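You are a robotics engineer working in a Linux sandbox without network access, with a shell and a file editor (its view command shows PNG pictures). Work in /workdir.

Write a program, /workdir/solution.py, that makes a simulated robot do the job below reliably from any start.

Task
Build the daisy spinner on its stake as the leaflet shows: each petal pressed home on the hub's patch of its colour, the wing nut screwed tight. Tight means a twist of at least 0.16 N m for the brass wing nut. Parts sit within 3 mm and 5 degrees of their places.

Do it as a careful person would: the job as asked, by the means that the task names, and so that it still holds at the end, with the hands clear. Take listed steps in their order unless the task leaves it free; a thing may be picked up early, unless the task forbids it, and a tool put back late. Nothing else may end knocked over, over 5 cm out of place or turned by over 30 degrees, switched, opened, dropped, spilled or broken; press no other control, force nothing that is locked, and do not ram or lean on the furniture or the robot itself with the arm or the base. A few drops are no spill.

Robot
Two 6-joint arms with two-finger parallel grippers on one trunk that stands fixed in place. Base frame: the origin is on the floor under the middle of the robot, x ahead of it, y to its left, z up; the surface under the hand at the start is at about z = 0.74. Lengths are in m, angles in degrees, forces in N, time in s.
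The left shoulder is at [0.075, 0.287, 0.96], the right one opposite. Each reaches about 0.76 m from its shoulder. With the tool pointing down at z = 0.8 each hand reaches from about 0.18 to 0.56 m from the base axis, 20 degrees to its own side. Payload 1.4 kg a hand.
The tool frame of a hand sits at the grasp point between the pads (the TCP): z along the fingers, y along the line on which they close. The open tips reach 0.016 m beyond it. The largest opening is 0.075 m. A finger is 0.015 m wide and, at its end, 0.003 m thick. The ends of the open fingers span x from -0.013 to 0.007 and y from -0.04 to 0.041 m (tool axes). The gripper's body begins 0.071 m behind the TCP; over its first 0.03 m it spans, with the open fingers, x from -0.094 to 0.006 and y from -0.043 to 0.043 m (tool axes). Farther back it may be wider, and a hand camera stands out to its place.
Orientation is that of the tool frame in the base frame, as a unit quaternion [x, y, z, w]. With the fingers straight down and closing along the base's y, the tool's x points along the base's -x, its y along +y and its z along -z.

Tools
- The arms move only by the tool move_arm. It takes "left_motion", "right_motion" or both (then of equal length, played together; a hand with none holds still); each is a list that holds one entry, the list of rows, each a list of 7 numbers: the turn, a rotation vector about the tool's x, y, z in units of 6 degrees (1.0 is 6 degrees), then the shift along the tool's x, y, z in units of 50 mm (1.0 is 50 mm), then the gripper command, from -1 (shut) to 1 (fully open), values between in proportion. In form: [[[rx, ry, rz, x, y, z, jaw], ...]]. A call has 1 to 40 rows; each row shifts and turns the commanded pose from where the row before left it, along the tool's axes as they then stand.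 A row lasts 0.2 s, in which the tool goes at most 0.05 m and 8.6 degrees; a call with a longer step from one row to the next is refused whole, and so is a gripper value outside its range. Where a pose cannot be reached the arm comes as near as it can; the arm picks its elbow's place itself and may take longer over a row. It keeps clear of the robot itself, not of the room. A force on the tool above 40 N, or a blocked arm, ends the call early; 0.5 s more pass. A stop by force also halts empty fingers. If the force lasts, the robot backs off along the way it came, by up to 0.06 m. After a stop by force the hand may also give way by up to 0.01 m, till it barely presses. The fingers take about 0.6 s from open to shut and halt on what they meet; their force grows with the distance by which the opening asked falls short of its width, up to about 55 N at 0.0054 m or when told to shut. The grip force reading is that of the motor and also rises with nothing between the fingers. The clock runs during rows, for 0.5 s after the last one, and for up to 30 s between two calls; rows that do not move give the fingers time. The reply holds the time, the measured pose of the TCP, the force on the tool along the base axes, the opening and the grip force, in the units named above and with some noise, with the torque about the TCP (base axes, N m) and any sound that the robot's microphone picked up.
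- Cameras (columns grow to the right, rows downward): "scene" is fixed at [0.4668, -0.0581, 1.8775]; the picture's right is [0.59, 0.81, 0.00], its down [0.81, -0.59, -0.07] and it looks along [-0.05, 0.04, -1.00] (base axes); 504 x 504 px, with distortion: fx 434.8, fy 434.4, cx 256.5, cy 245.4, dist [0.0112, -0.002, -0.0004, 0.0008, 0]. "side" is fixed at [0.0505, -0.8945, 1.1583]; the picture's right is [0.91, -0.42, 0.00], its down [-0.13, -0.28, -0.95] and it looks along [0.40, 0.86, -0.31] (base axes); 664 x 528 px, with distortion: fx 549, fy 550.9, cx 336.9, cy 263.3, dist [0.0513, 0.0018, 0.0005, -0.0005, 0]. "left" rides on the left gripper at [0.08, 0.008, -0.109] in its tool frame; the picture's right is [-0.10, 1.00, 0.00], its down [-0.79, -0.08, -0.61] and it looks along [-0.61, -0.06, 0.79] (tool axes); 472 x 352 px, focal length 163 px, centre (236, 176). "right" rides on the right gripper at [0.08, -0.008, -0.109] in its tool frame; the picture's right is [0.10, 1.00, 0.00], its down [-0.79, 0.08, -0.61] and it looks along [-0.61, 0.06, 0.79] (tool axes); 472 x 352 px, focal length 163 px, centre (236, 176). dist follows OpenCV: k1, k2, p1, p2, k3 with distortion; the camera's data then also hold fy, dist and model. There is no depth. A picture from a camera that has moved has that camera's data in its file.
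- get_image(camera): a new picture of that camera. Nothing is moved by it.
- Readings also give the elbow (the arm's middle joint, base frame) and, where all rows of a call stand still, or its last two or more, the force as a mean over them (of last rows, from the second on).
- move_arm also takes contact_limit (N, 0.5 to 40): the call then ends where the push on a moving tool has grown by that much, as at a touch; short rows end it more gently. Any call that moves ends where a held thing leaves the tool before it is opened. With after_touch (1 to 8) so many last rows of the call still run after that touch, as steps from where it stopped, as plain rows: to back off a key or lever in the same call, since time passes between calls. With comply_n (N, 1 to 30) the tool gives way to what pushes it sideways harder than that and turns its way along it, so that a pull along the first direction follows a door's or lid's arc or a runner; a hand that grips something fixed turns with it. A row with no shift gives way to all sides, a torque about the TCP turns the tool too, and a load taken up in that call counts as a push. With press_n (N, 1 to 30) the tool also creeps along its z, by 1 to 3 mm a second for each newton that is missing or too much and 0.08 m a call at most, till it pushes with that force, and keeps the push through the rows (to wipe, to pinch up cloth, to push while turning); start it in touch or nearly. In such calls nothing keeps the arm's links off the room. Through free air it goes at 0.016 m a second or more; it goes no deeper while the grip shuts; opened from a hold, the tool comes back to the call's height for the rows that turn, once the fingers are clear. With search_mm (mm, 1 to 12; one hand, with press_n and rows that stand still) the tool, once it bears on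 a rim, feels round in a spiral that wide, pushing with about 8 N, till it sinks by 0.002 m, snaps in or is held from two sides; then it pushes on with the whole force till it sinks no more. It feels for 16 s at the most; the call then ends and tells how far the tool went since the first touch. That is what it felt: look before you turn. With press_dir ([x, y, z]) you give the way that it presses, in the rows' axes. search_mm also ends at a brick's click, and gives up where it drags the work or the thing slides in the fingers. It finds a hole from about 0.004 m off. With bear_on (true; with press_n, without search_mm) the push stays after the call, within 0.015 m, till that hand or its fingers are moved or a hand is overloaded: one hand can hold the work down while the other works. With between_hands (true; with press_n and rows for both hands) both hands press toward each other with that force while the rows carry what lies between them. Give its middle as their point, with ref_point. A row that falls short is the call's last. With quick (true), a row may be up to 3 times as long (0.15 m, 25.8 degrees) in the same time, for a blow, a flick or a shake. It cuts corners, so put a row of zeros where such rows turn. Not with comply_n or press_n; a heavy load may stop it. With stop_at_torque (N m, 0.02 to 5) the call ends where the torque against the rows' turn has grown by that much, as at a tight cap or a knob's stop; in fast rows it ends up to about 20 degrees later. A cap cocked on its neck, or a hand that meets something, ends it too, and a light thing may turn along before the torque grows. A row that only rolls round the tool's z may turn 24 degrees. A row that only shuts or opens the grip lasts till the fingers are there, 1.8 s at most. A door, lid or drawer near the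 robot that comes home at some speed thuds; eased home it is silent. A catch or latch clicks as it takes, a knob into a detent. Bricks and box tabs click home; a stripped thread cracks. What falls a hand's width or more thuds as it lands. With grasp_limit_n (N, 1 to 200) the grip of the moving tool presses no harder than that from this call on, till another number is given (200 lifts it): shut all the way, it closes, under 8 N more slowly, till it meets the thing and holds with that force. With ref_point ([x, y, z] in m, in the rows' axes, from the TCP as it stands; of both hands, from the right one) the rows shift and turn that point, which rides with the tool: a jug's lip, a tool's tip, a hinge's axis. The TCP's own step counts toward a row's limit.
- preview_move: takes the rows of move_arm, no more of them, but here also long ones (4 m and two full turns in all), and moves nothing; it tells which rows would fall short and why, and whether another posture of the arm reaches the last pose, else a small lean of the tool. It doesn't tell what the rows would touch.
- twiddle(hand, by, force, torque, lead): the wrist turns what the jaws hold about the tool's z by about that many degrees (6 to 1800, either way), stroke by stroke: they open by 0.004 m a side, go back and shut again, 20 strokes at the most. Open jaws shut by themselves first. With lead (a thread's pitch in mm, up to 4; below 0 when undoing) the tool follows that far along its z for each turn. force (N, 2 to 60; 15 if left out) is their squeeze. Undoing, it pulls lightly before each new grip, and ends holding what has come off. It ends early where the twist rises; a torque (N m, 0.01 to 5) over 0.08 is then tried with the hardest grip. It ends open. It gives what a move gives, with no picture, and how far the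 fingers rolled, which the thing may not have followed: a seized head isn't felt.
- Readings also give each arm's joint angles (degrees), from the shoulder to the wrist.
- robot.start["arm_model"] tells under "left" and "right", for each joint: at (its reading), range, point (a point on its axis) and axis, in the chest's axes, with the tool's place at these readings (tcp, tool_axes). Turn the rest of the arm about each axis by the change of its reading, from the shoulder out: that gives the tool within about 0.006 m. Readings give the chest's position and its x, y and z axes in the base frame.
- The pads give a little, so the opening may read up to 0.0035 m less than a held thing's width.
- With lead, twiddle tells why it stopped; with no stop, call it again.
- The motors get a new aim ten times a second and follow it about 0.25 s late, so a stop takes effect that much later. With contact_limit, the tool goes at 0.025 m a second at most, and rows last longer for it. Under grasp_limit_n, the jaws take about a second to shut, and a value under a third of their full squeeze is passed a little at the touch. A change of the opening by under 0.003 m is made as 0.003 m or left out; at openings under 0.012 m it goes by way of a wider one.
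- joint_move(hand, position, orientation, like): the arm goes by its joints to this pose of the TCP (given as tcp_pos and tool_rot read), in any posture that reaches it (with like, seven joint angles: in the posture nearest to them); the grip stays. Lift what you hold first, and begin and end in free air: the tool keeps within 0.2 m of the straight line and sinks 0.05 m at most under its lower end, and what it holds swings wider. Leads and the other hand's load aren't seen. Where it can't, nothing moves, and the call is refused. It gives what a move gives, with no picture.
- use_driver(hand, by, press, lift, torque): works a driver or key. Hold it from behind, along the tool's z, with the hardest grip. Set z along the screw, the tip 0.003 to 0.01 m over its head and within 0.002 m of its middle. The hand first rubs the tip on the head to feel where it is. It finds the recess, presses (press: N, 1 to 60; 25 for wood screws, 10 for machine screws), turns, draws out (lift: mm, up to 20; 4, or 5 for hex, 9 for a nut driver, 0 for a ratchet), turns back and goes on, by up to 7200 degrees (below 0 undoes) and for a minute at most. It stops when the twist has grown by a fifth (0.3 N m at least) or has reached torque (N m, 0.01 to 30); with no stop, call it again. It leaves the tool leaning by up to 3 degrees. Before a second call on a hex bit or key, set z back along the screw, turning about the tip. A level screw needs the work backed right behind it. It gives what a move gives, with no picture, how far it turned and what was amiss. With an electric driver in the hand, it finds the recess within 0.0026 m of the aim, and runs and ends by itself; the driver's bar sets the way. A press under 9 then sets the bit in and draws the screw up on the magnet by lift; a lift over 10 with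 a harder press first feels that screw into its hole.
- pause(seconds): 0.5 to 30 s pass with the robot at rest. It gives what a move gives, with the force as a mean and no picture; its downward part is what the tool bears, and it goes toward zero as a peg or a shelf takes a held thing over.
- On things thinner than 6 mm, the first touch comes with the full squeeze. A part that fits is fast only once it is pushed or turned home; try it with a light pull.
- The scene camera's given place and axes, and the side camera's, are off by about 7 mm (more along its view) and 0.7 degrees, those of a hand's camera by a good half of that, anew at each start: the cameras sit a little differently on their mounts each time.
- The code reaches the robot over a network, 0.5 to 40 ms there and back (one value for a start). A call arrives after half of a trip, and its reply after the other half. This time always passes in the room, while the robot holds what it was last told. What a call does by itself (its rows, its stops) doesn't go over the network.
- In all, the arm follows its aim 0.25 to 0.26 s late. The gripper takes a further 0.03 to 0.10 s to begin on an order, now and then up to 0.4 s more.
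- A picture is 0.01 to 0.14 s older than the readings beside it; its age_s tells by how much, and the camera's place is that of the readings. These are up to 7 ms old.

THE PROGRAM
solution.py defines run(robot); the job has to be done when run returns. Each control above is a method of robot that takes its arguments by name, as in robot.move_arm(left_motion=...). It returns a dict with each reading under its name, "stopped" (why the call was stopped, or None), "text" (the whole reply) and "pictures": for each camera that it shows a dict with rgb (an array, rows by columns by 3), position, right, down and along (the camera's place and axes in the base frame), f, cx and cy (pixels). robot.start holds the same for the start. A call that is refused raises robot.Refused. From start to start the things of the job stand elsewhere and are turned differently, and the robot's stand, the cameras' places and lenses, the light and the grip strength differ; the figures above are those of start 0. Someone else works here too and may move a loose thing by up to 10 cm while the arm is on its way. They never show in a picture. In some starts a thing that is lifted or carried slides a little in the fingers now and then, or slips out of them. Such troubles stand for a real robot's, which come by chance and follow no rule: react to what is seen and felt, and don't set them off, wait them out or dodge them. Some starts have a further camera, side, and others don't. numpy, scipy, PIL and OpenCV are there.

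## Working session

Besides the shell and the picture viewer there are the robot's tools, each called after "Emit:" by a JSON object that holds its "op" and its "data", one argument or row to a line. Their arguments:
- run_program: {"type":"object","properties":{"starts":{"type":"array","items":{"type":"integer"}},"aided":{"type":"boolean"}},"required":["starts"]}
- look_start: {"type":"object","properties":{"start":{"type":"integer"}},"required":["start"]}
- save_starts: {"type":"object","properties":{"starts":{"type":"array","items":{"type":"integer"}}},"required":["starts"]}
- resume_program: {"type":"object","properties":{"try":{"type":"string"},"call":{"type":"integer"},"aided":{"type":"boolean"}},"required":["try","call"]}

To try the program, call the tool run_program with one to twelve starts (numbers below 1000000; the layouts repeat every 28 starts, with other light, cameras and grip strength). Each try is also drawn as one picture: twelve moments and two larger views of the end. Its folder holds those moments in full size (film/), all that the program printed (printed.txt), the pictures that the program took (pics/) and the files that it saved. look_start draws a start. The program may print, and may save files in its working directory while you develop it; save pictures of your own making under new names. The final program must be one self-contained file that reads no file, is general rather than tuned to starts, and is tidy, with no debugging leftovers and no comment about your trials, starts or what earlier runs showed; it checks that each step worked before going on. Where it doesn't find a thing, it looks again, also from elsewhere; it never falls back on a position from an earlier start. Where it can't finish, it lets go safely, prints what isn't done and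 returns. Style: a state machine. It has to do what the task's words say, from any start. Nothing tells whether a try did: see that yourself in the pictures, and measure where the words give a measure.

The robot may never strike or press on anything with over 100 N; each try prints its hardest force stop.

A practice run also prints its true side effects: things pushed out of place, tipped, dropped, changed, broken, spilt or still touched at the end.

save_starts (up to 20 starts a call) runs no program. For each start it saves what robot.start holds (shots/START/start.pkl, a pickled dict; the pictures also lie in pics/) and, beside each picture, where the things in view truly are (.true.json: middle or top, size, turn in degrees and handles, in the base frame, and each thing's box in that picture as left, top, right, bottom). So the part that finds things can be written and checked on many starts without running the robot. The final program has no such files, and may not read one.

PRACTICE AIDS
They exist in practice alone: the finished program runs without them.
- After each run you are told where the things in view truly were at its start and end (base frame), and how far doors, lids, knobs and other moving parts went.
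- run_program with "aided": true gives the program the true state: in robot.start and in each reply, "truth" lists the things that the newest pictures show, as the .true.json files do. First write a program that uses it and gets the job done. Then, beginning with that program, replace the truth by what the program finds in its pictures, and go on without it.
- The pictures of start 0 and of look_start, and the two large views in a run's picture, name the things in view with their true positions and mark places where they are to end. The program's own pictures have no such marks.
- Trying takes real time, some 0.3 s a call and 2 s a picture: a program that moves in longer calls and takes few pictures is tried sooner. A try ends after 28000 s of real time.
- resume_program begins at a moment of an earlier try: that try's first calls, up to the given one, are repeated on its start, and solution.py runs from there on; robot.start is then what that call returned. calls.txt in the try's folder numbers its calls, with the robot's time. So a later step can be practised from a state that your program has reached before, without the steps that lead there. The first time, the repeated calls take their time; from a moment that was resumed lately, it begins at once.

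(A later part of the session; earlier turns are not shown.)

View /workdir/runs/003_start1/pics/000_scene.png

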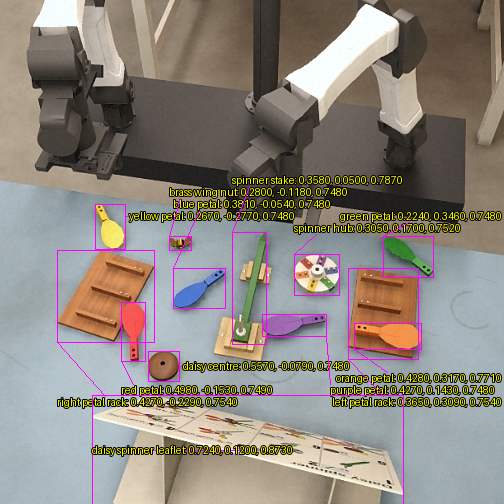

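```bash
cd /workdir; python3 -c "
import json,glob,os,pickle
import numpy as np
for i in range(40):
    T={}
    for f in glob.glob(f'shots/{i}/pics/*.true.json'):
        for t in json.load(open(f))['things']: T[t['name']]=t
    s=pickle.load(open(f'shots/{i}/start.pkl','rb'))
    p=s['pictures']
    def c(n): return ('%5.2f,%5.2f'%tuple(T[n]['centre'][:2]) if n in T else '     ?     ')
    def pt(n):
        n+=' petal'
        return ('%s %5.2f,%5.2f,%2d,%2d'%(n[0],*T[n]['centre'][:2],round(T[n]['centre'][2]*1000-740),T[n]['tilt']) if n in T else n[0]+'      ?           ')
    print('%2d'%i,'S' if 'side' in p else '-','st',c('spinner stake'),'%4d'%T['spinner stake']['yaw'],'h',c('spinner hub'),'c',c('daisy centre'),'n',c('brass wing nut'),T.get('brass wing nut',{}).get('tilt'),'|',*[pt(n) for n in 'yellow orange red purple blue green'.split()])
"
python3 -c "
from PIL import Image
W=Image.new('RGB',(504*4,504*4))
for i in range(16):
    im=Image.open(f'shots/{i+12}/pics/000_scene.png')
    W.paste(im.resize((504,504)),((i%4)*504,(i//4)*504))
W.save('view/a.png')"
```

```text
 0 S st  0.41, 0.00  -90 h  0.30, 0.15 c  0.43,-0.11 n  0.47, 0.05 90 | y  0.33,-0.23, 8,13 o  0.55, 0.24,31, 0 r  0.61,-0.09, 8,13 p  0.48, 0.25,31, 0 b  0.65,-0.32, 8,13 g  0.60, 0.09, 8,13
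 1 S st  0.36, 0.05  -90 h  0.30, 0.17 c  0.56,-0.08 n  0.28,-0.12 90 | y  0.27,-0.28, 8,13 o  0.43, 0.32,31, 0 r  0.50,-0.15, 9, 7 p  0.43, 0.14, 8,22 b  0.38,-0.05, 8,13 g  0.22, 0.35, 8,13
 2 S st  0.36, 0.00  -90 h  0.28, 0.26 c  0.36,-0.10 n  0.28,-0.18 90 | y  0.47,-0.34, 8,13 o  0.57, 0.09, 8,13 r  0.55,-0.08, 8,13 p  0.55, 0.29,20,17 b  0.45, 0.09, 9,19 g  0.26, 0.12, 8,13
 3 S st  0.36, 0.10  -90 h  0.44, 0.01 c  0.48, 0.21 n  0.21, 0.17 90 | y  0.26, 0.02, 8,13 o  0.29, 0.37, 8,13 r  0.42,-0.21,28,23 p  0.36, 0.21, 8,13 b  0.26,-0.16, 8,13 g  0.59, 0.34, 8,13
 4 S st  0.47, 0.03 -135 h  0.52, 0.20 c  0.62, 0.10 n  0.41, 0.17 90 | y  0.29,-0.20, 8,13 o  0.73,-0.02, 8,13 r  0.42,-0.34,18,53 p  0.67, 0.12, 8,13 b  0.55,-0.19, 8,13 g  0.37,-0.00, 8,13
 5 S st  0.46, 0.10  -90 h  0.38, 0.39 c  0.33, 0.00 n  0.56, 0.15 90 | y  0.36,-0.25, 9,47 o  0.61, 0.32,31, 0 r  0.39, 0.00,10, 5 p  0.56, 0.35,31, 0 b  0.61, 0.00, 8,13 g  0.51, 0.39,31, 0
 6 S st  0.36,-0.05  -90 h  0.39, 0.05 c  0.53,-0.16 n  0.30, 0.06 90 | y  0.37,-0.15, 8,13 o  0.58,-0.01, 8,13 r  0.46,-0.34,12,25 p  0.44, 0.26,16,11 b  0.54,-0.18,23, 2 g  0.30, 0.21, 8,13
 7 S st  0.39, 0.04  -45 h  0.26, 0.07 c  0.48,-0.02 n  0.45,-0.18 90 | y  0.48, 0.26, 8,13 o  0.33, 0.36,31, 0 r  0.58, 0.10, 9,17 p  0.28, 0.32,31, 0 b  0.55,-0.22, 8,13 g  0.24, 0.27,31, 0
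 8 S st  0.46, 0.10  -90 h  0.35, 0.20 c  0.43, 0.00 n  0.67, 0.12 90 | y  0.35,-0.22,14,16 o  0.67, 0.21, 8,13 r  0.39,-0.03, 8,13 p  0.50, 0.36,31, 0 b  0.58,-0.20,10,38 g  0.36, 0.39,11,23
 9 S st  0.46, 0.15  -90 h  0.32, 0.38 c  0.62, 0.02 n  0.39, 0.28 90 | y  0.54, 0.23, 8,13 o  0.69, 0.38, 8,13 r  0.64,-0.02, 8,22 p  0.68, 0.23, 8,13 b  0.38, 0.01, 8,13 g  0.47, 0.45,31, 0
10 S st  0.36, 0.05  -90 h  0.24, 0.27 c  0.38,-0.06 n  0.51,-0.04 90 | y  0.26,-0.15, 8,13 o  0.58, 0.27, 8,13 r  0.59, 0.01, 8,13 p  0.46, 0.15, 8,13 b  0.45,-0.26,23,50 g  0.39, 0.38,10, 6
11 S st  0.36, 0.00  -90 h  0.29, 0.11 c  0.28,-0.12 n  0.26,-0.30 90 | y  0.24,-0.15, 9,50 o  0.52, 0.26,31, 0 r  0.59,-0.02, 8,13 p  0.42, 0.10, 9,17 b  0.43,-0.09, 9,23 g  0.29, 0.26, 8,13
12 S st  0.41, 0.00  -90 h  0.40, 0.33 c  0.30,-0.28 n  0.33,-0.10 90 | y  0.41,-0.33,14,16 o  0.33, 0.14, 8,13 r  0.59,-0.06, 8,13 p  0.63, 0.13, 9,18 b  0.53,-0.34, 9,32 g  0.45,-0.09, 8,13
13 S st  0.36, 0.05  -90 h  0.59, 0.12 c  0.25,-0.09 n  0.43, 0.14 90 | y  0.43,-0.21,21, 9 o  0.28, 0.21, 8,13 r  0.30,-0.06,10,50 p  0.48, 0.32,31, 0 b  0.60,-0.30, 8,13 g  0.42, 0.31,31, 0
14 S st  0.46, 0.05  -90 h  0.35, 0.30 c  0.36,-0.06 n  0.54,-0.08 90 | y  0.40,-0.24,20, 4 o  0.68, 0.11, 8,13 r  0.32,-0.07, 8,13 p  0.55, 0.14, 8,13 b  0.54,-0.27,10,18 g  0.55, 0.40,10,28
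15 S st  0.46, 0.00  -90 h  0.38, 0.27 c  0.34,-0.11 n  0.48,-0.08 90 | y  0.39,-0.29, 8,13 o  0.69, 0.04, 8,13 r  0.62,-0.10, 8,13 p  0.41, 0.09, 8,13 b  0.37,-0.17, 8,13 g  0.59, 0.29, 9,39
16 S st  0.36,-0.05  -90 h  0.27, 0.07 c  0.29,-0.26 n  0.31,-0.16 90 | y  0.40,-0.32,31, 0 o  0.57, 0.01, 8,13 r  0.51,-0.17, 8,13 p  0.50, 0.18,31, 0 b  0.57,-0.36,13,25 g  0.44, 0.18,31, 0
17 S st  0.46, 0.10  -90 h  0.47, 0.24 c  0.52,-0.01 n  0.32, 0.01 90 | y  0.36,-0.16, 8,13 o  0.60, 0.19, 8,13 r  0.43, 0.01, 8,13 p  0.58, 0.42,15,17 b  0.62,-0.18,17, 9 g  0.42, 0.40,31, 0
18 S st  0.36, 0.05  -90 h  0.30, 0.16 c  0.24,-0.22 n  0.40,-0.05 90 | y  0.31,-0.15, 8,13 o  0.56, 0.33,16,69 r  0.38,-0.30, 8,13 p  0.47, 0.14, 9,18 b  0.56,-0.12, 8,13 g  0.30, 0.34, 8,13
19 S st  0.46, 0.05  -90 h  0.40, 0.16 c  0.44,-0.06 n  0.59,-0.05 90 | y  0.44,-0.03,18,30 o  0.40, 0.40, 8,13 r  0.43,-0.21,31, 0 p  0.51, 0.32,31, 0 b  0.55,-0.28, 8,13 g  0.59, 0.17, 8,13
20 S st  0.39, 0.04  -45 h  0.25, 0.06 c  0.52,-0.27 n  0.48,-0.23 90 | y  0.60,-0.12,31, 0 o  0.39, 0.17, 8,13 r  0.51, 0.20, 8,13 p  0.46,-0.03, 8,13 b  0.60, 0.13, 8,13 g  0.22, 0.29,31, 0
21 S st  0.41, 0.10  -90 h  0.49, 0.22 c  0.29, 0.00 n  0.32,-0.13 90 | y  0.60,-0.00, 8,13 o  0.43, 0.02, 8,13 r  0.26,-0.03, 9, 9 p  0.45, 0.47, 9,29 b  0.65,-0.16, 8,13 g  0.28, 0.41,12,32
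22 S st  0.41, 0.10  -90 h  0.34, 0.31 c  0.29, 0.18 n  0.36, 0.18 90 | y  0.56, 0.19, 8,13 o  0.61, 0.36,31, 0 r  0.29,-0.10, 8,13 p  0.60, 0.03, 8,13 b  0.58,-0.19,10,37 g  0.48, 0.39,31, 0
23 S st  0.36, 0.10  -90 h  0.33, 0.21 c  0.24,-0.14 n  0.36,-0.02 90 | y  0.23,-0.06, 8,13 o  0.46, 0.36,31, 0 r  0.55,-0.19,16,51 p  0.50, 0.19, 8,13 b  0.54,-0.04, 8,13 g  0.27, 0.41, 8,13
24 S st  0.31, 0.10  -90 h  0.21, 0.19 c  0.24, 0.33 n  0.36, 0.15 90 | y  0.54,-0.11, 8,13 o  0.53, 0.20, 8,13 r  0.35,-0.00, 8,13 p  0.47, 0.45,11,25 b  0.21,-0.08, 8,13 g  0.36, 0.38,31, 0
25 S st  0.36, 0.10  -90 h  0.58, 0.18 c  0.24, 0.17 n  0.24,-0.07 90 | y  0.35,-0.15, 9, 7 o  0.59, 0.37, 8,13 r  0.46, 0.00, 8,13 p  0.31, 0.23, 8,13 b  0.60,-0.16,12,25 g  0.27, 0.33, 8,13
26 S st  0.41, 0.05  -90 h  0.33, 0.35 c  0.64,-0.01 n  0.35,-0.20 90 | y  0.31,-0.05, 8,13 o  0.61,-0.08, 8,13 r  0.44,-0.12,11,24 p  0.62, 0.35, 8,13 b  0.61,-0.25,12,25 g  0.46, 0.27,16, 9
27 S st  0.41, 0.05  -90 h  0.33, 0.14 c  0.63,-0.02 n  0.31,-0.25 90 | y  0.40,-0.13, 8,13 o  0.62, 0.27, 8,13 r  0.53,-0.30,16, 9 p  0.46, 0.15, 8,13 b  0.65,-0.11, 8,13 g  0.34, 0.26,11,25
28 S st  0.41, 0.00  -90 h  0.30, 0.15 c  0.43,-0.11 n  0.47, 0.05 90 | y  0.33,-0.23, 8,13 o  0.55, 0.24,31, 0 r  0.61,-0.09, 8,13 p  0.48, 0.25,31, 0 b  0.65,-0.32, 8,13 g  0.60, 0.09, 8,13
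29 S st  0.36, 0.05  -90 h  0.30, 0.17 c  0.56,-0.08 n  0.28,-0.12 90 | y  0.27,-0.28, 8,13 o  0.43, 0.32,31, 0 r  0.50,-0.15, 9, 7 p  0.43, 0.14, 8,22 b  0.38,-0.05, 8,13 g  0.22, 0.35, 8,13
30 S st  0.36, 0.00  -90 h  0.28, 0.26 c  0.36,-0.10 n  0.28,-0.18 90 | y  0.47,-0.34, 8,13 o  0.57, 0.09, 8,13 r  0.55,-0.08, 8,13 p  0.55, 0.29,20,17 b  0.45, 0.09, 9,19 g  0.26, 0.12, 8,13
31 S st  0.36, 0.10  -90 h  0.44, 0.01 c  0.48, 0.21 n  0.21, 0.17 90 | y  0.26, 0.02, 8,13 o  0.29, 0.37, 8,13 r  0.42,-0.21,28,23 p  0.36, 0.21, 8,13 b  0.26,-0.16, 8,13 g  0.59, 0.34, 8,13
32 S st  0.47, 0.03 -135 h  0.52, 0.20 c  0.62, 0.10 n  0.41, 0.17 90 | y  0.29,-0.20, 8,13 o  0.73,-0.02, 8,13 r  0.42,-0.34,18,53 p  0.67, 0.12, 8,13 b  0.55,-0.19, 8,13 g  0.37,-0.00, 8,13
33 S st  0.46, 0.10  -90 h  0.38, 0.39 c  0.33, 0.00 n  0.56, 0.15 90 | y  0.36,-0.25, 9,47 o  0.61, 0.32,31, 0 r  0.39, 0.00,10, 5 p  0.56, 0.35,31, 0 b  0.61, 0.00, 8,13 g  0.51, 0.39,31, 0
34 S st  0.36,-0.05  -90 h  0.39, 0.05 c  0.53,-0.16 n  0.30, 0.06 90 | y  0.37,-0.15, 8,13 o  0.58,-0.01, 8,13 r  0.46,-0.34,12,25 p  0.44, 0.26,16,11 b  0.54,-0.18,23, 2 g  0.30, 0.21, 8,13
35 S st  0.39, 0.04  -45 h  0.26, 0.07 c  0.48,-0.02 n  0.45,-0.18 90 | y  0.48, 0.26, 8,13 o  0.33, 0.36,31, 0 r  0.58, 0.10, 9,17 p  0.28, 0.32,31, 0 b  0.55,-0.22, 8,13 g  0.24, 0.27,31, 0
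36 S st  0.46, 0.10  -90 h  0.35, 0.20 c  0.43, 0.00 n  0.67, 0.12 90 | y  0.35,-0.22,14,16 o  0.67, 0.21, 8,13 r  0.39,-0.03, 8,13 p  0.50, 0.36,31, 0 b  0.58,-0.20,10,38 g  0.36, 0.39,11,23
37 S st  0.46, 0.15  -90 h  0.32, 0.38 c  0.62, 0.02 n  0.39, 0.28 90 | y  0.54, 0.23, 8,13 o  0.69, 0.38, 8,13 r  0.64,-0.02, 8,22 p  0.68, 0.23, 8,13 b  0.38, 0.01, 8,13 g  0.47, 0.45,31, 0
38 S st  0.36, 0.05  -90 h  0.24, 0.27 c  0.38,-0.06 n  0.51,-0.04 90 | y  0.26,-0.15, 8,13 o  0.58, 0.27, 8,13 r  0.59, 0.00, 8,13 p  0.46, 0.15, 8,13 b  0.45,-0.26,23,50 g  0.39, 0.38,10, 6
39 S st  0.36, 0.00  -90 h  0.29, 0.11 c  0.28,-0.12 n  0.26,-0.30 90 | y  0.24,-0.15, 9,50 o  0.52, 0.26,31, 0 r  0.59,-0.02, 8,13 p  0.42, 0.10, 9,17 b  0.43,-0.09, 9,23 g  0.29, 0.26, 8,13
```

View /workdir/view/a.png

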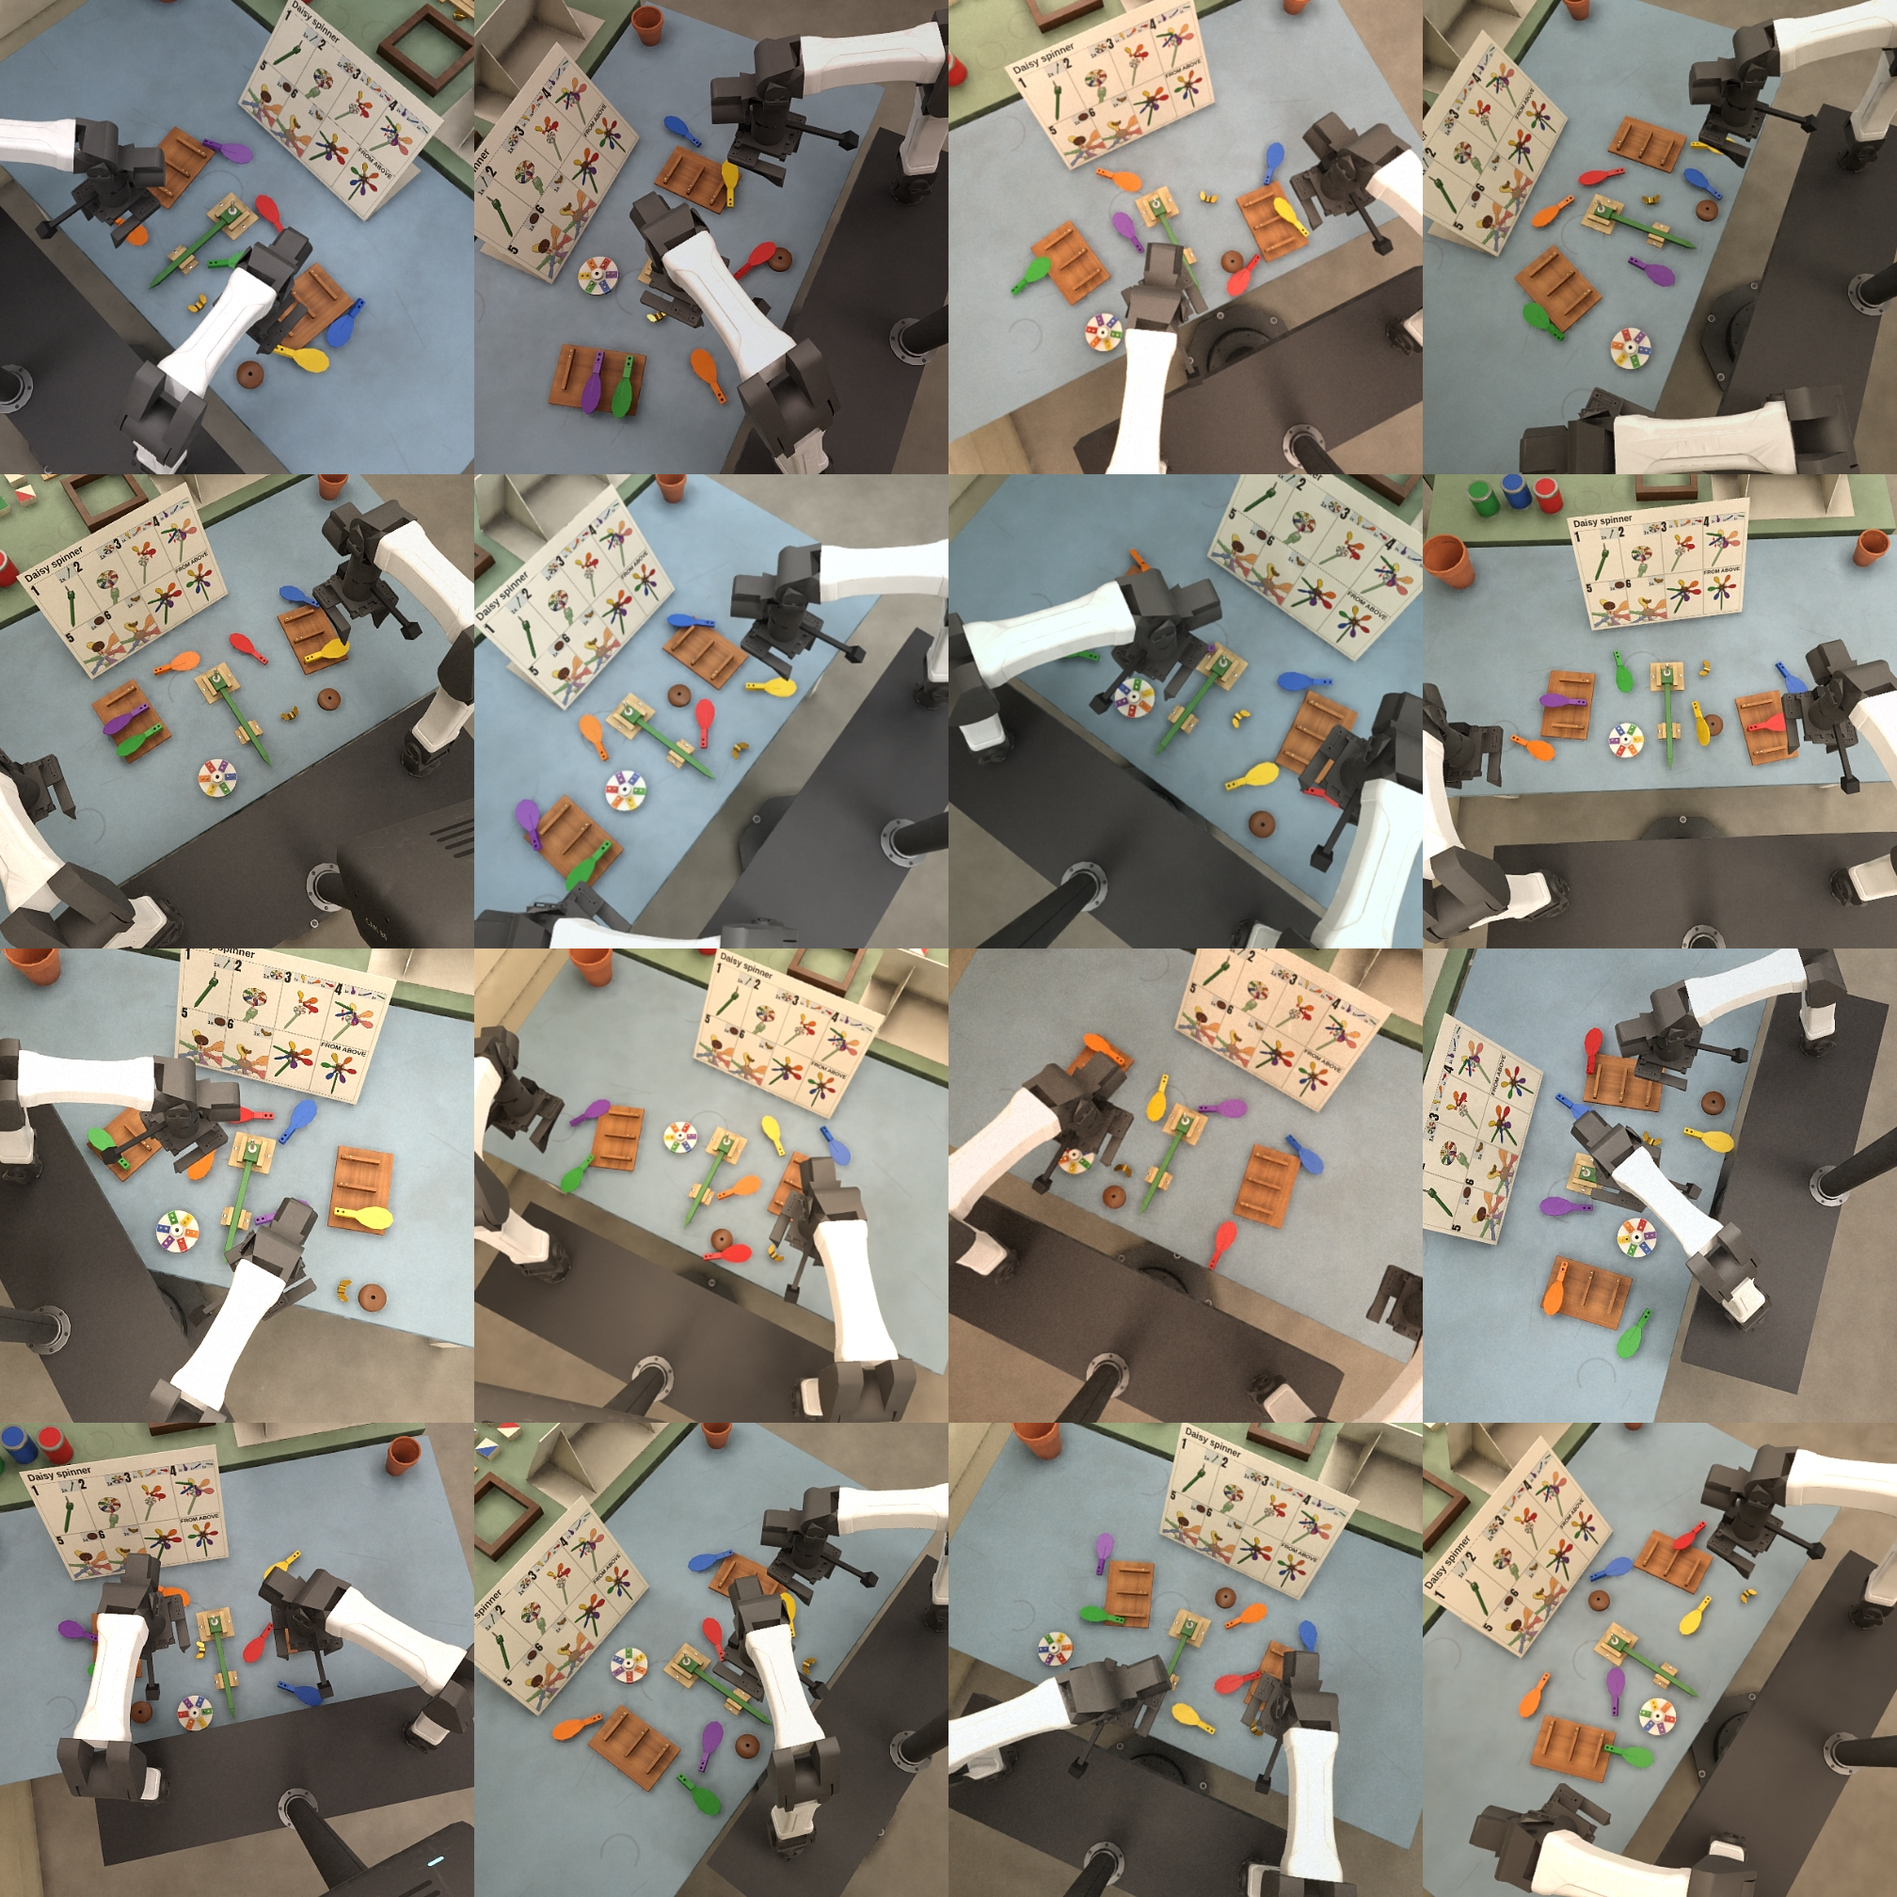

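```bash
cd /workdir; cat > solution.py <<'EOF'
import numpy as np, time, os, sys
from scipy.spatial.transform import Rotation as Rot

def run(robot):
    print(os.getcwd(), os.listdir('.'), sys.version, os.path.exists('/workdir/view'), os.cpu_count())
    print([m for m in dir(robot) if not m.startswith('_')])
    s = robot.start
    print(s.get('truth'))
    def show(tag, r):
        print(tag, r['time_s'], r['left_tcp_pos'], r['left_tool_rot'], r['left_wrist_force'], r['stopped'], list(r['pictures']))
    t=time.time()
    r = robot.move_arm(left_motion=[[[0,0,0,0,0,0,1]]]); print(r['text']); print({k:v for k,v in r.items() if k not in('pictures','text')}); print(time.time()-t)
    for i in range(3):
        t=time.time(); r = robot.move_arm(left_motion=[[[0,0,0,0,0,0,1]]]); show('still', r); print(time.time()-t)
    for i in range(6):
        r = robot.move_arm(left_motion=[[[0,0,0,0,0.02,0,1]]]); show('y+1mm', r)
    for i in range(6):
        r = robot.move_arm(left_motion=[[[0,0,0,0,-0.02,0,1]]]); show('y-1mm', r)
    r = robot.move_arm(left_motion=[[[0,0,0,0,0.35,0.8,1]]*4]); show('down', r)
    for i in range(3):
        r = robot.move_arm(left_motion=[[[0,0,0,0,0,0,1]]]); show('still', r)
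    t=time.time(); r = robot.get_image(camera='left'); print(r['text'], list(r)); print(time.time()-t)
    t=time.time(); r = robot.pause(seconds=0.5); print(r['text']); print(time.time()-t)
    t=time.time(); r = robot.preview_move(left_motion=[[[0,0,0,-6,0,0,1]]]); print(r); print(time.time()-t)
    t=time.time(); r = robot.joint_move(hand='right', position=[0.28,-0.118,0.8], orientation=[0,1,0,0]); print(r['text']); print(time.time()-t)
    t=time.time(); r = robot.get_image(camera='right'); print(r['text'], list(r)); print(time.time()-t)
EOF
```

```text
(no output)
```

Emit:
{"op": "run_program", "data": {
  "starts": [1],
  "aided": true
}}

```text
start 1: the program ran to its end; ended at 18 s after 25 calls; force stops 0; side effects: none; picture: runs/004_start1/film.png
truly, at the start (base frame, m): spinner hub middle [0.305, 0.17, 0.752], turned -129.0 degrees; daisy centre middle [0.557, -0.079, 0.748], turned 40.0 degrees; red petal middle [0.498, -0.153, 0.749], turned -162.0 degrees; orange petal middle [0.428, 0.317, 0.771], turned 30.0 degrees; yellow petal middle [0.267, -0.277, 0.748], turned -82.0 degrees; green petal middle [0.224, 0.346, 0.748], turned 52.0 degrees; blue petal middle [0.381, -0.054, 0.748], turned 83.0 degrees; purple petal middle [0.427, 0.143, 0.748], turned -10.0 degrees; brass wing nut middle [0.28, -0.118, 0.748], turned -73.0 degrees; spinner stake middle [0.358, 0.05, 0.787], turned -90.0 degrees; right petal rack middle [0.427, -0.229, 0.754], turned -99.0 degrees; left petal rack middle [0.365, 0.309, 0.754], turned 90.0 degrees; daisy spinner leaflet middle [0.724, 0.12, 0.873], turned -93.0 degrees
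truly, at the end (base frame, m): spinner hub middle [0.305, 0.17, 0.752], turned -129.0 degrees; daisy centre middle [0.557, -0.079, 0.748], turned 40.0 degrees; red petal middle [0.498, -0.153, 0.749], turned -162.0 degrees; orange petal middle [0.428, 0.317, 0.771], turned 30.0 degrees; yellow petal middle [0.267, -0.277, 0.748], turned -82.0 degrees; green petal middle [0.224, 0.346, 0.748], turned 52.0 degrees; blue petal middle [0.381, -0.054, 0.748], turned 83.0 degrees; purple petal middle [0.427, 0.143, 0.748], turned -10.0 degrees; brass wing nut middle [0.28, -0.118, 0.748], turned -73.0 degrees; left petal rack middle [0.365, 0.309, 0.754], turned 90.0 degrees; spinner stake middle [0.358, 0.05, 0.787], turned -90.0 degrees; right petal rack middle [0.427, -0.229, 0.754], turned -99.0 degrees; daisy spinner leaflet middle [0.724, 0.12, 0.873], turned -93.0 degrees
0.016], 'yaw': 40.0, 'tilt': 0, 'foot_top_z': [0.74, 0.756]}, {'name': 'red petal', 'centre': [0.498, -0.153, 0.749], 'size': [0.122, 0.043, 0.025], 'yaw': -162.0, 'tilt': 7, 'foot_top_z': [0.733, 0.766]}, {'name': 'orange petal', 'centre': [0.428, 0.317, 0.771], 'size': [0.075, 0.11, 0.025], 'yaw': 30.0, 'tilt': 0, 'foot_top_z': [0.758, 0.783]}, {'name': 'yellow petal', 'centre': [0.267, -0.277, 0.748], 'size': [0.075, 0.11, 0.025], 'yaw': -82.0, 'tilt': 13, 'foot_top_z': [0.723, 0.773]}, {'name': 'green petal', 'centre': [0.224, 0.346, 0.748], 'size': [0.122, 0.043, 0.025], 'yaw': 52.0, 'tilt': 13, 'foot_top_z': [0.73, 0.766]}, {'name': 'blue petal', 'centre': [0.381, -0.054, 0.748], 'size': [0.075, 0.11, 0.025], 'yaw': 83.0, 'tilt': 13, 'foot_top_z': [0.722, 0.774]}, {'name': 'purple petal', 'centre': [0.427, 0.143, 0.748], 'size': [0.075, 0.11, 0.025], 'yaw': -10.0, 'tilt': 22, 'foot_top_z': [0.715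, 0.782]}, {'name': 'brass wing nut', 'centre': [0.28, -0.118, 0.748], 'size': [0.046, 0.017, 0.025], 'yaw': -73.0, 'tilt': 90, 'foot_top_z': [0.74, 0.757]}, {'name': 'left petal rack', 'centre': [0.365, 0.309, 0.754], 'size': [0.12, 0.18, 0.029], 'yaw': 90.0, 'tilt': 0, 'foot_top_z': [0.74, 0.769]}, {'name': 'spinner stake', 'centre': [0.358, 0.05, 0.787], 'size': [0.03, 0.265, 0.083], 'yaw': -90.0, 'tilt': 0, 'foot_top_z': [0.746, 0.829]}, {'name': 'right petal rack', 'centre': [0.427, -0.229, 0.754], 'size': [0.12, 0.18, 0.029], 'yaw': -99.0, 'tilt': 0, 'foot_top_z': [0.74, 0.769]}, {'name': 'daisy spinner leaflet', 'centre': [0.724, 0.12, 0.873], 'size': [0.42, 0.193, 0.265], 'yaw': -93.0, 'tilt': 0, 'foot_top_z': [0.74, 1.005]}], 'pictures': {}}
0.10092878341674805
time_s: 17.6
left_tcp_pos: [0.3205, 0.1675, 0.8211]
left_tool_rot: [0.002, 1.0, -0.006, 0.007]
left_wrist_force: [-0.1, 0.1, 0.1]
left_moment: [0.01, 0.01, 0.03]
left_gripper_width: 0.0749
left_grip_force: 0.0
left_joint angles: [23.3, 22.2, 0.0, 115.9, 40.8, 89.7, 23.2]
left_elbow: [0.17, 0.2528, 1.2039]
right_tcp_pos: [0.2851, -0.1148, 0.8059]
right_tool_rot: [0.0, 1.0, 0.009, 0.009]
right_wrist_force: [1.6, 0.2, 0.8]
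right_moment: [-0.02, 0.04, -0.02]
right_gripper_width: 0.0749
right_grip_force: 0.1
right_joint angles: [34.3, 22.9, 0.0, 119.1, 36.5, 89.6, 34.3]
right_elbow: [0.161, -0.231, 1.203]
chest position: [0.0001, 0.0, 0.9598]
chest axes: [[1.0, 0.0, 0.0], [0.0, 1.0, 0.0], [0.0, 0.0, 1.0]]
0.9693317413330078
taken ['stopped', 'text', 'taken', 'truth', 'pictures']
0.4816107749938965
```

```bash
cd /workdir; ls -R runs/004_start1; cut -c1-400 runs/004_start1/printed.txt; cat runs/004_start1/calls.txt | head -30
```

```text
runs/004_start1:
calls.txt
film
film.png
pics
printed.txt
solution.py

runs/004_start1/film:
00_0s.png
01_0s.png
02_5s.png
03_5s.png
04_5s.png
05_10s.png
06_10s.png
07_15s.png
08_15s.png
09_15s.png
10_18s.png
11_18s.png

runs/004_start1/pics:
000_left.json
000_left.png
000_right.json
000_right.png
000_scene.json
000_scene.png
000_side.json
000_side.png
024_left.json
024_left.png
028_right.json
028_right.png
/workdir/runs/004_start1 ['.link', 'solution.py', 'printed.txt', 'pics'] 3.13.15 (main, Aug  5 2026, 12:25:43) [GCC 15.3.0] True 2
['Refused', 'start']
[{'name': 'spinner hub', 'centre': [0.305, 0.17, 0.752], 'size': [0.088, 0.088, 0.024], 'yaw': -129.0, 'tilt': 0, 'foot_top_z': [0.74, 0.764]}, {'name': 'daisy centre', 'centre': [0.557, -0.079, 0.748], 'size': [0.056, 0.056, 0.016], 'yaw': 40.0, 'tilt': 0, 'foot_top_z': [0.74, 0.756]}, {'name': 'red petal', 'centre': [0.498, -0.153, 0.749], 'size': [0.122, 0.043, 0.025], 'yaw': -162.0, 'tilt': 7,
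time_s: 0.8
left_tcp_pos: [0.317, 0.1008, 0.9797]
left_tool_rot: [0.003, 1.0, -0.005, 0.001]
left_wrist_force: [-0.8, 0.1, 0.2]
left_mean force: [0.09, 0.07, 0.1]
left_moment: [-0.03, -0.01, 0.0]
left_gripper_width: 0.0749
left_grip_force: 0.0
left_joint angles: [33.3, 19.4, 0.0, 81.9, 78.3, 89.6, 33.0]
left_elbow: [0.15, 0.241, 1.209]
right_tcp_pos: [0.3159, -0.2353, 1.0108]
right_tool_rot: [0.0, 1.0, 0.004, 0.0]
right_wrist_force: [0.0, -0.1, 0.0]
right_mean force: [-0.2, -0.01, -0.05]
right_moment: [0.05, 0.02, -0.01]
right_gripper_width: 0.0749
right_grip_force: 0.1
right_joint angles: [11.9, 7.8, 0.0, 89.3, 82.9, 89.5, 12.0]
right_elbow: [0.1139, -0.288, 1.222]
left joints allow a turn about the tool's z of: [160.0, -80.0]
chest position: [0.0001, 0.0, 0.9598]
chest axes: [[1.0, 0.0, 0.0], [0.0, 1.0, 0.0], [0.0, 0.0, 1.0]]
{'stopped': None, 'time_s': 0.8, 'left_tcp_pos': [0.317, 0.1008, 0.9797], 'left_tool_rot': [0.003, 1.0, -0.005, 0.001], 'left_wrist_force': [-0.8, 0.1, 0.2], 'left_mean force': [0.09, 0.07, 0.1], 'left_moment': [-0.03, -0.01, 0.0], 'left_gripper_width': 0.0749, 'left_grip_force': 0.0, 'left_joint angles': [33.3, 19.4, 0.0, 81.9, 78.3, 89.6, 33.0], 'left_elbow': [0.15, 0.241, 1.209], 'right_tcp_pos
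0.6872780323028564
still 1.5 [0.317, 0.1008, 0.9797] [0.003, 1.0, -0.005, 0.001] [0.6, 0.2, 0.2] None []
0.6141371726989746
still 2.3 [0.317, 0.1008, 0.9797] [0.003, 1.0, -0.005, 0.001] [0.0, 0.9, 0.1] None []
0.6423361301422119
still 3.0 [0.317, 0.1008, 0.9797] [0.003, 1.0, -0.005, 0.001] [-0.2, 0.1, 0.3] None []
0.6329896450042725
y+1mm 3.7 [0.3173, 0.1011, 0.9797] [0.003, 1.0, -0.005, 0.001] [0.4, -0.9, -0.4] None []
y+1mm 4.5 [0.318, 0.1016, 0.9795] [0.002, 1.0, -0.005, 0.001] [0.4, -1.1, 1.1] None []
y+1mm 5.2 [0.318, 0.1016, 0.9796] [0.002, 1.0, -0.005, 0.001] [0.8, -0.5, 0.1] None []
y+1mm 6.0 [0.3177, 0.1022, 0.9791] [0.002, 1.0, -0.004, 0.0] [-0.5, -0.6, 0.4] None []
y+1mm 6.7 [0.3171, 0.1037, 0.9781] [0.002, 1.0, -0.003, -0.002] [0.3, -0.6, -0.5] None []
y+1mm 7.4 [0.3165, 0.1044, 0.9772] [0.002, 1.0, -0.003, -0.003] [1.2, -0.9, 0.7] None []
y-1mm 8.2 [0.3166, 0.1047, 0.9771] [0.002, 1.0, -0.003, -0.003] [0.3, -0.7, 0.6] None []
y-1mm 8.9 [0.3164, 0.1045, 0.9771] [0.002, 1.0, -0.003, -0.004] [0.0, 0.6, 0.4] None []
y-1mm 9.6 [0.3162, 0.1042, 0.9771] [0.003, 1.0, -0.003, -0.004] [-1.0, 0.4, -0.4] None []
y-1mm 10.4 [0.3158, 0.1036, 0.9771] [0.003, 1.0, -0.003, -0.004] [-0.6, -0.6, -0.1] None []
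y-1mm 11.1 [0.3156, 0.1034, 0.9771] [0.003, 1.0, -0.003, -0.004] [-0.2, 0.1, -0.6] None []
y-1mm 11.8 [0.3157, 0.103, 0.9772] [0.003, 1.0, -0.003, -0.003] [0.1, 1.6, -1.2] None []
down 13.2 [0.3208, 0.1671, 0.8213] [0.002, 1.0, -0.007, 0.008] [0.6, -0.4, 0.2] None []
still 13.9 [0.3207, 0.1672, 0.8212] [0.002, 1.0, -0.006, 0.007] [-0.4, 0.5, 1.6] None []
still 14.7 [0.3207, 0.1673, 0.8212] [0.002, 1.0, -0.006, 0.007] [-1.3, 0.4, 0.8] None []
still 15.4 [0.3206, 0.1673, 0.8212] [0.002, 1.0, -0.006, 0.007] [0.7, -0.9, 0.7] None []
taken ['stopped', 'text', 'taken', 'truth', 'pictures']
0.7255446910858154
time_s: 16.5
left_tcp_pos: [0.3206, 0.1674, 0.8211]
left_tool_rot: [0.002, 1.0, -0.006, 0.007]
left_wrist_force: [0.3, 0.2, 0.6]
left_mean force: [0.1, -0.26, 0.58]
left_moment: [-0.02, 0.0, 0.01]
left_gripper_width: 0.0749
left_grip_force: 0.2
left_joint angles: [23.4, 22.2, 0.0, 115.9, 40.8, 89.7, 23.2]
left_elbow: [0.1701, 0.2519, 1.2041]
right_tcp_pos: [0.3159, -0.2353, 1.0108]
right_tool_rot: [0.0, 1.0, 0.004, 0.0]
right_wrist_force: [0.0, 0.7, -0.2]
right_mean force: [0.07, -0.21, -0.1]
right_moment: [0.0, 0.0, -0.03]
right_gripper_width: 0.0749
right_grip_force: 0.1
right_joint angles: [11.9, 7.8, 0.0, 89.3, 82.8, 89.5, 12.0]
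right_elbow: [0.1139, -0.288, 1.222]
chest position: [0.0001, 0.0, 0.9598]
chest axes: [[1.0, 0.0, 0.0], [0.0, 1.0, 0.0], [0.0, 0.0, 1.0]]
0.8924663066864014
{'stopped': None, 'text': "left hand would fall short: row 1 (row 1: the arm can't take that pose from this posture; short by 0.092 m and 0.0 degrees; no clear posture reaches the last pose from here; it does with the tool turned by [0.0, -30.0, 0.0] degrees about the base axes)", 'left hand would fall short': "row 1 (row 1: the arm can't take that pose from this posture; short by 0.092 m and 0.0 
0.10092878341674805
time_s: 17.6
left_tcp_pos: [0.3205, 0.1675, 0.8211]
left_tool_rot: [0.002, 1.0, -0.006, 0.007]
left_wrist_force: [-0.1, 0.1, 0.1]
left_moment: [0.01, 0.01, 0.03]
left_gripper_width: 0.0749
left_grip_force: 0.0
left_joint angles: [23.3, 22.2, 0.0, 115.9, 40.8, 89.7, 23.2]
left_elbow: [0.17, 0.2528, 1.2039]
right_tcp_pos: [0.2851, -0.1148, 0.8059]
right_tool_rot: [0.0, 1.0, 0.009, 0.009]
right_wrist_force: [1.6, 0.2, 0.8]
right_moment: [-0.02, 0.04, -0.02]
right_gripper_width: 0.0749
right_grip_force: 0.1
right_joint angles: [34.3, 22.9, 0.0, 119.1, 36.5, 89.6, 34.3]
right_elbow: [0.161, -0.231, 1.203]
chest position: [0.0001, 0.0, 0.9598]
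chest axes: [[1.0, 0.0, 0.0], [0.0, 1.0, 0.0], [0.0, 0.0, 1.0]]
0.9693317413330078
taken ['stopped', 'text', 'taken', 'truth', 'pictures']
0.4816107749938965
1 0.8 s move_arm
2 1.5 s move_arm
3 2.3 s move_arm
4 3.0 s move_arm
5 3.7 s move_arm
6 4.5 s move_arm
7 5.2 s move_arm
8 6.0 s move_arm
9 6.7 s move_arm
10 7.4 s move_arm
11 8.2 s move_arm
12 8.9 s move_arm
13 9.6 s move_arm
14 10.4 s move_arm
15 11.1 s move_arm
16 11.8 s move_arm
17 13.2 s move_arm
18 13.9 s move_arm
19 14.7 s move_arm
20 15.4 s move_arm
21 15.4 s get_image
22 16.5 s pause
23 16.5 s preview_move
24 17.6 s joint_move
25 17.6 s get_image
```

```bash
cd /workdir; python3 -c "
from PIL import Image
W=Image.new('RGB',(472*4,352*2))
for i,f in enumerate(['024_left','028_right']):
    W.paste(Image.open(f'runs/004_start1/pics/{f}.png').resize((944,704),Image.BICUBIC),(944*i,0))
W.save('view/a.png')"; cat runs/004_start1/pics/024_left.json; ls -la runs/004_start1
```

```text
{"position": [0.2393, 0.1772, 0.9293], "right": [0.1006, 0.9948, -0.0111], "down": [0.7776, -0.0717, 0.6247], "along": [0.6207, -0.0714, -0.7808], "f": 163.2, "cx": 236.0, "cy": 176.0, "age_s": 0.023}total 928
drwxr-xr-x 4 agent agent   4096 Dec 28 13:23 .
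drwxr-xr-x 4 agent agent   4096 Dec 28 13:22 ..
-rw-r--r-- 1 agent agent    458 Jan  1  1970 calls.txt
drwxr-xr-x 2 agent agent   4096 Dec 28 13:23 film
-rw-r--r-- 1 agent agent 913295 Jan  1  1970 film.png
drwxr-xr-x 2 agent agent   4096 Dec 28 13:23 pics
-rw-r--r-- 1 agent agent  11603 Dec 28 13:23 printed.txt
-rw-r--r-- 1 agent agent   1718 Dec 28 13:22 solution.py
```

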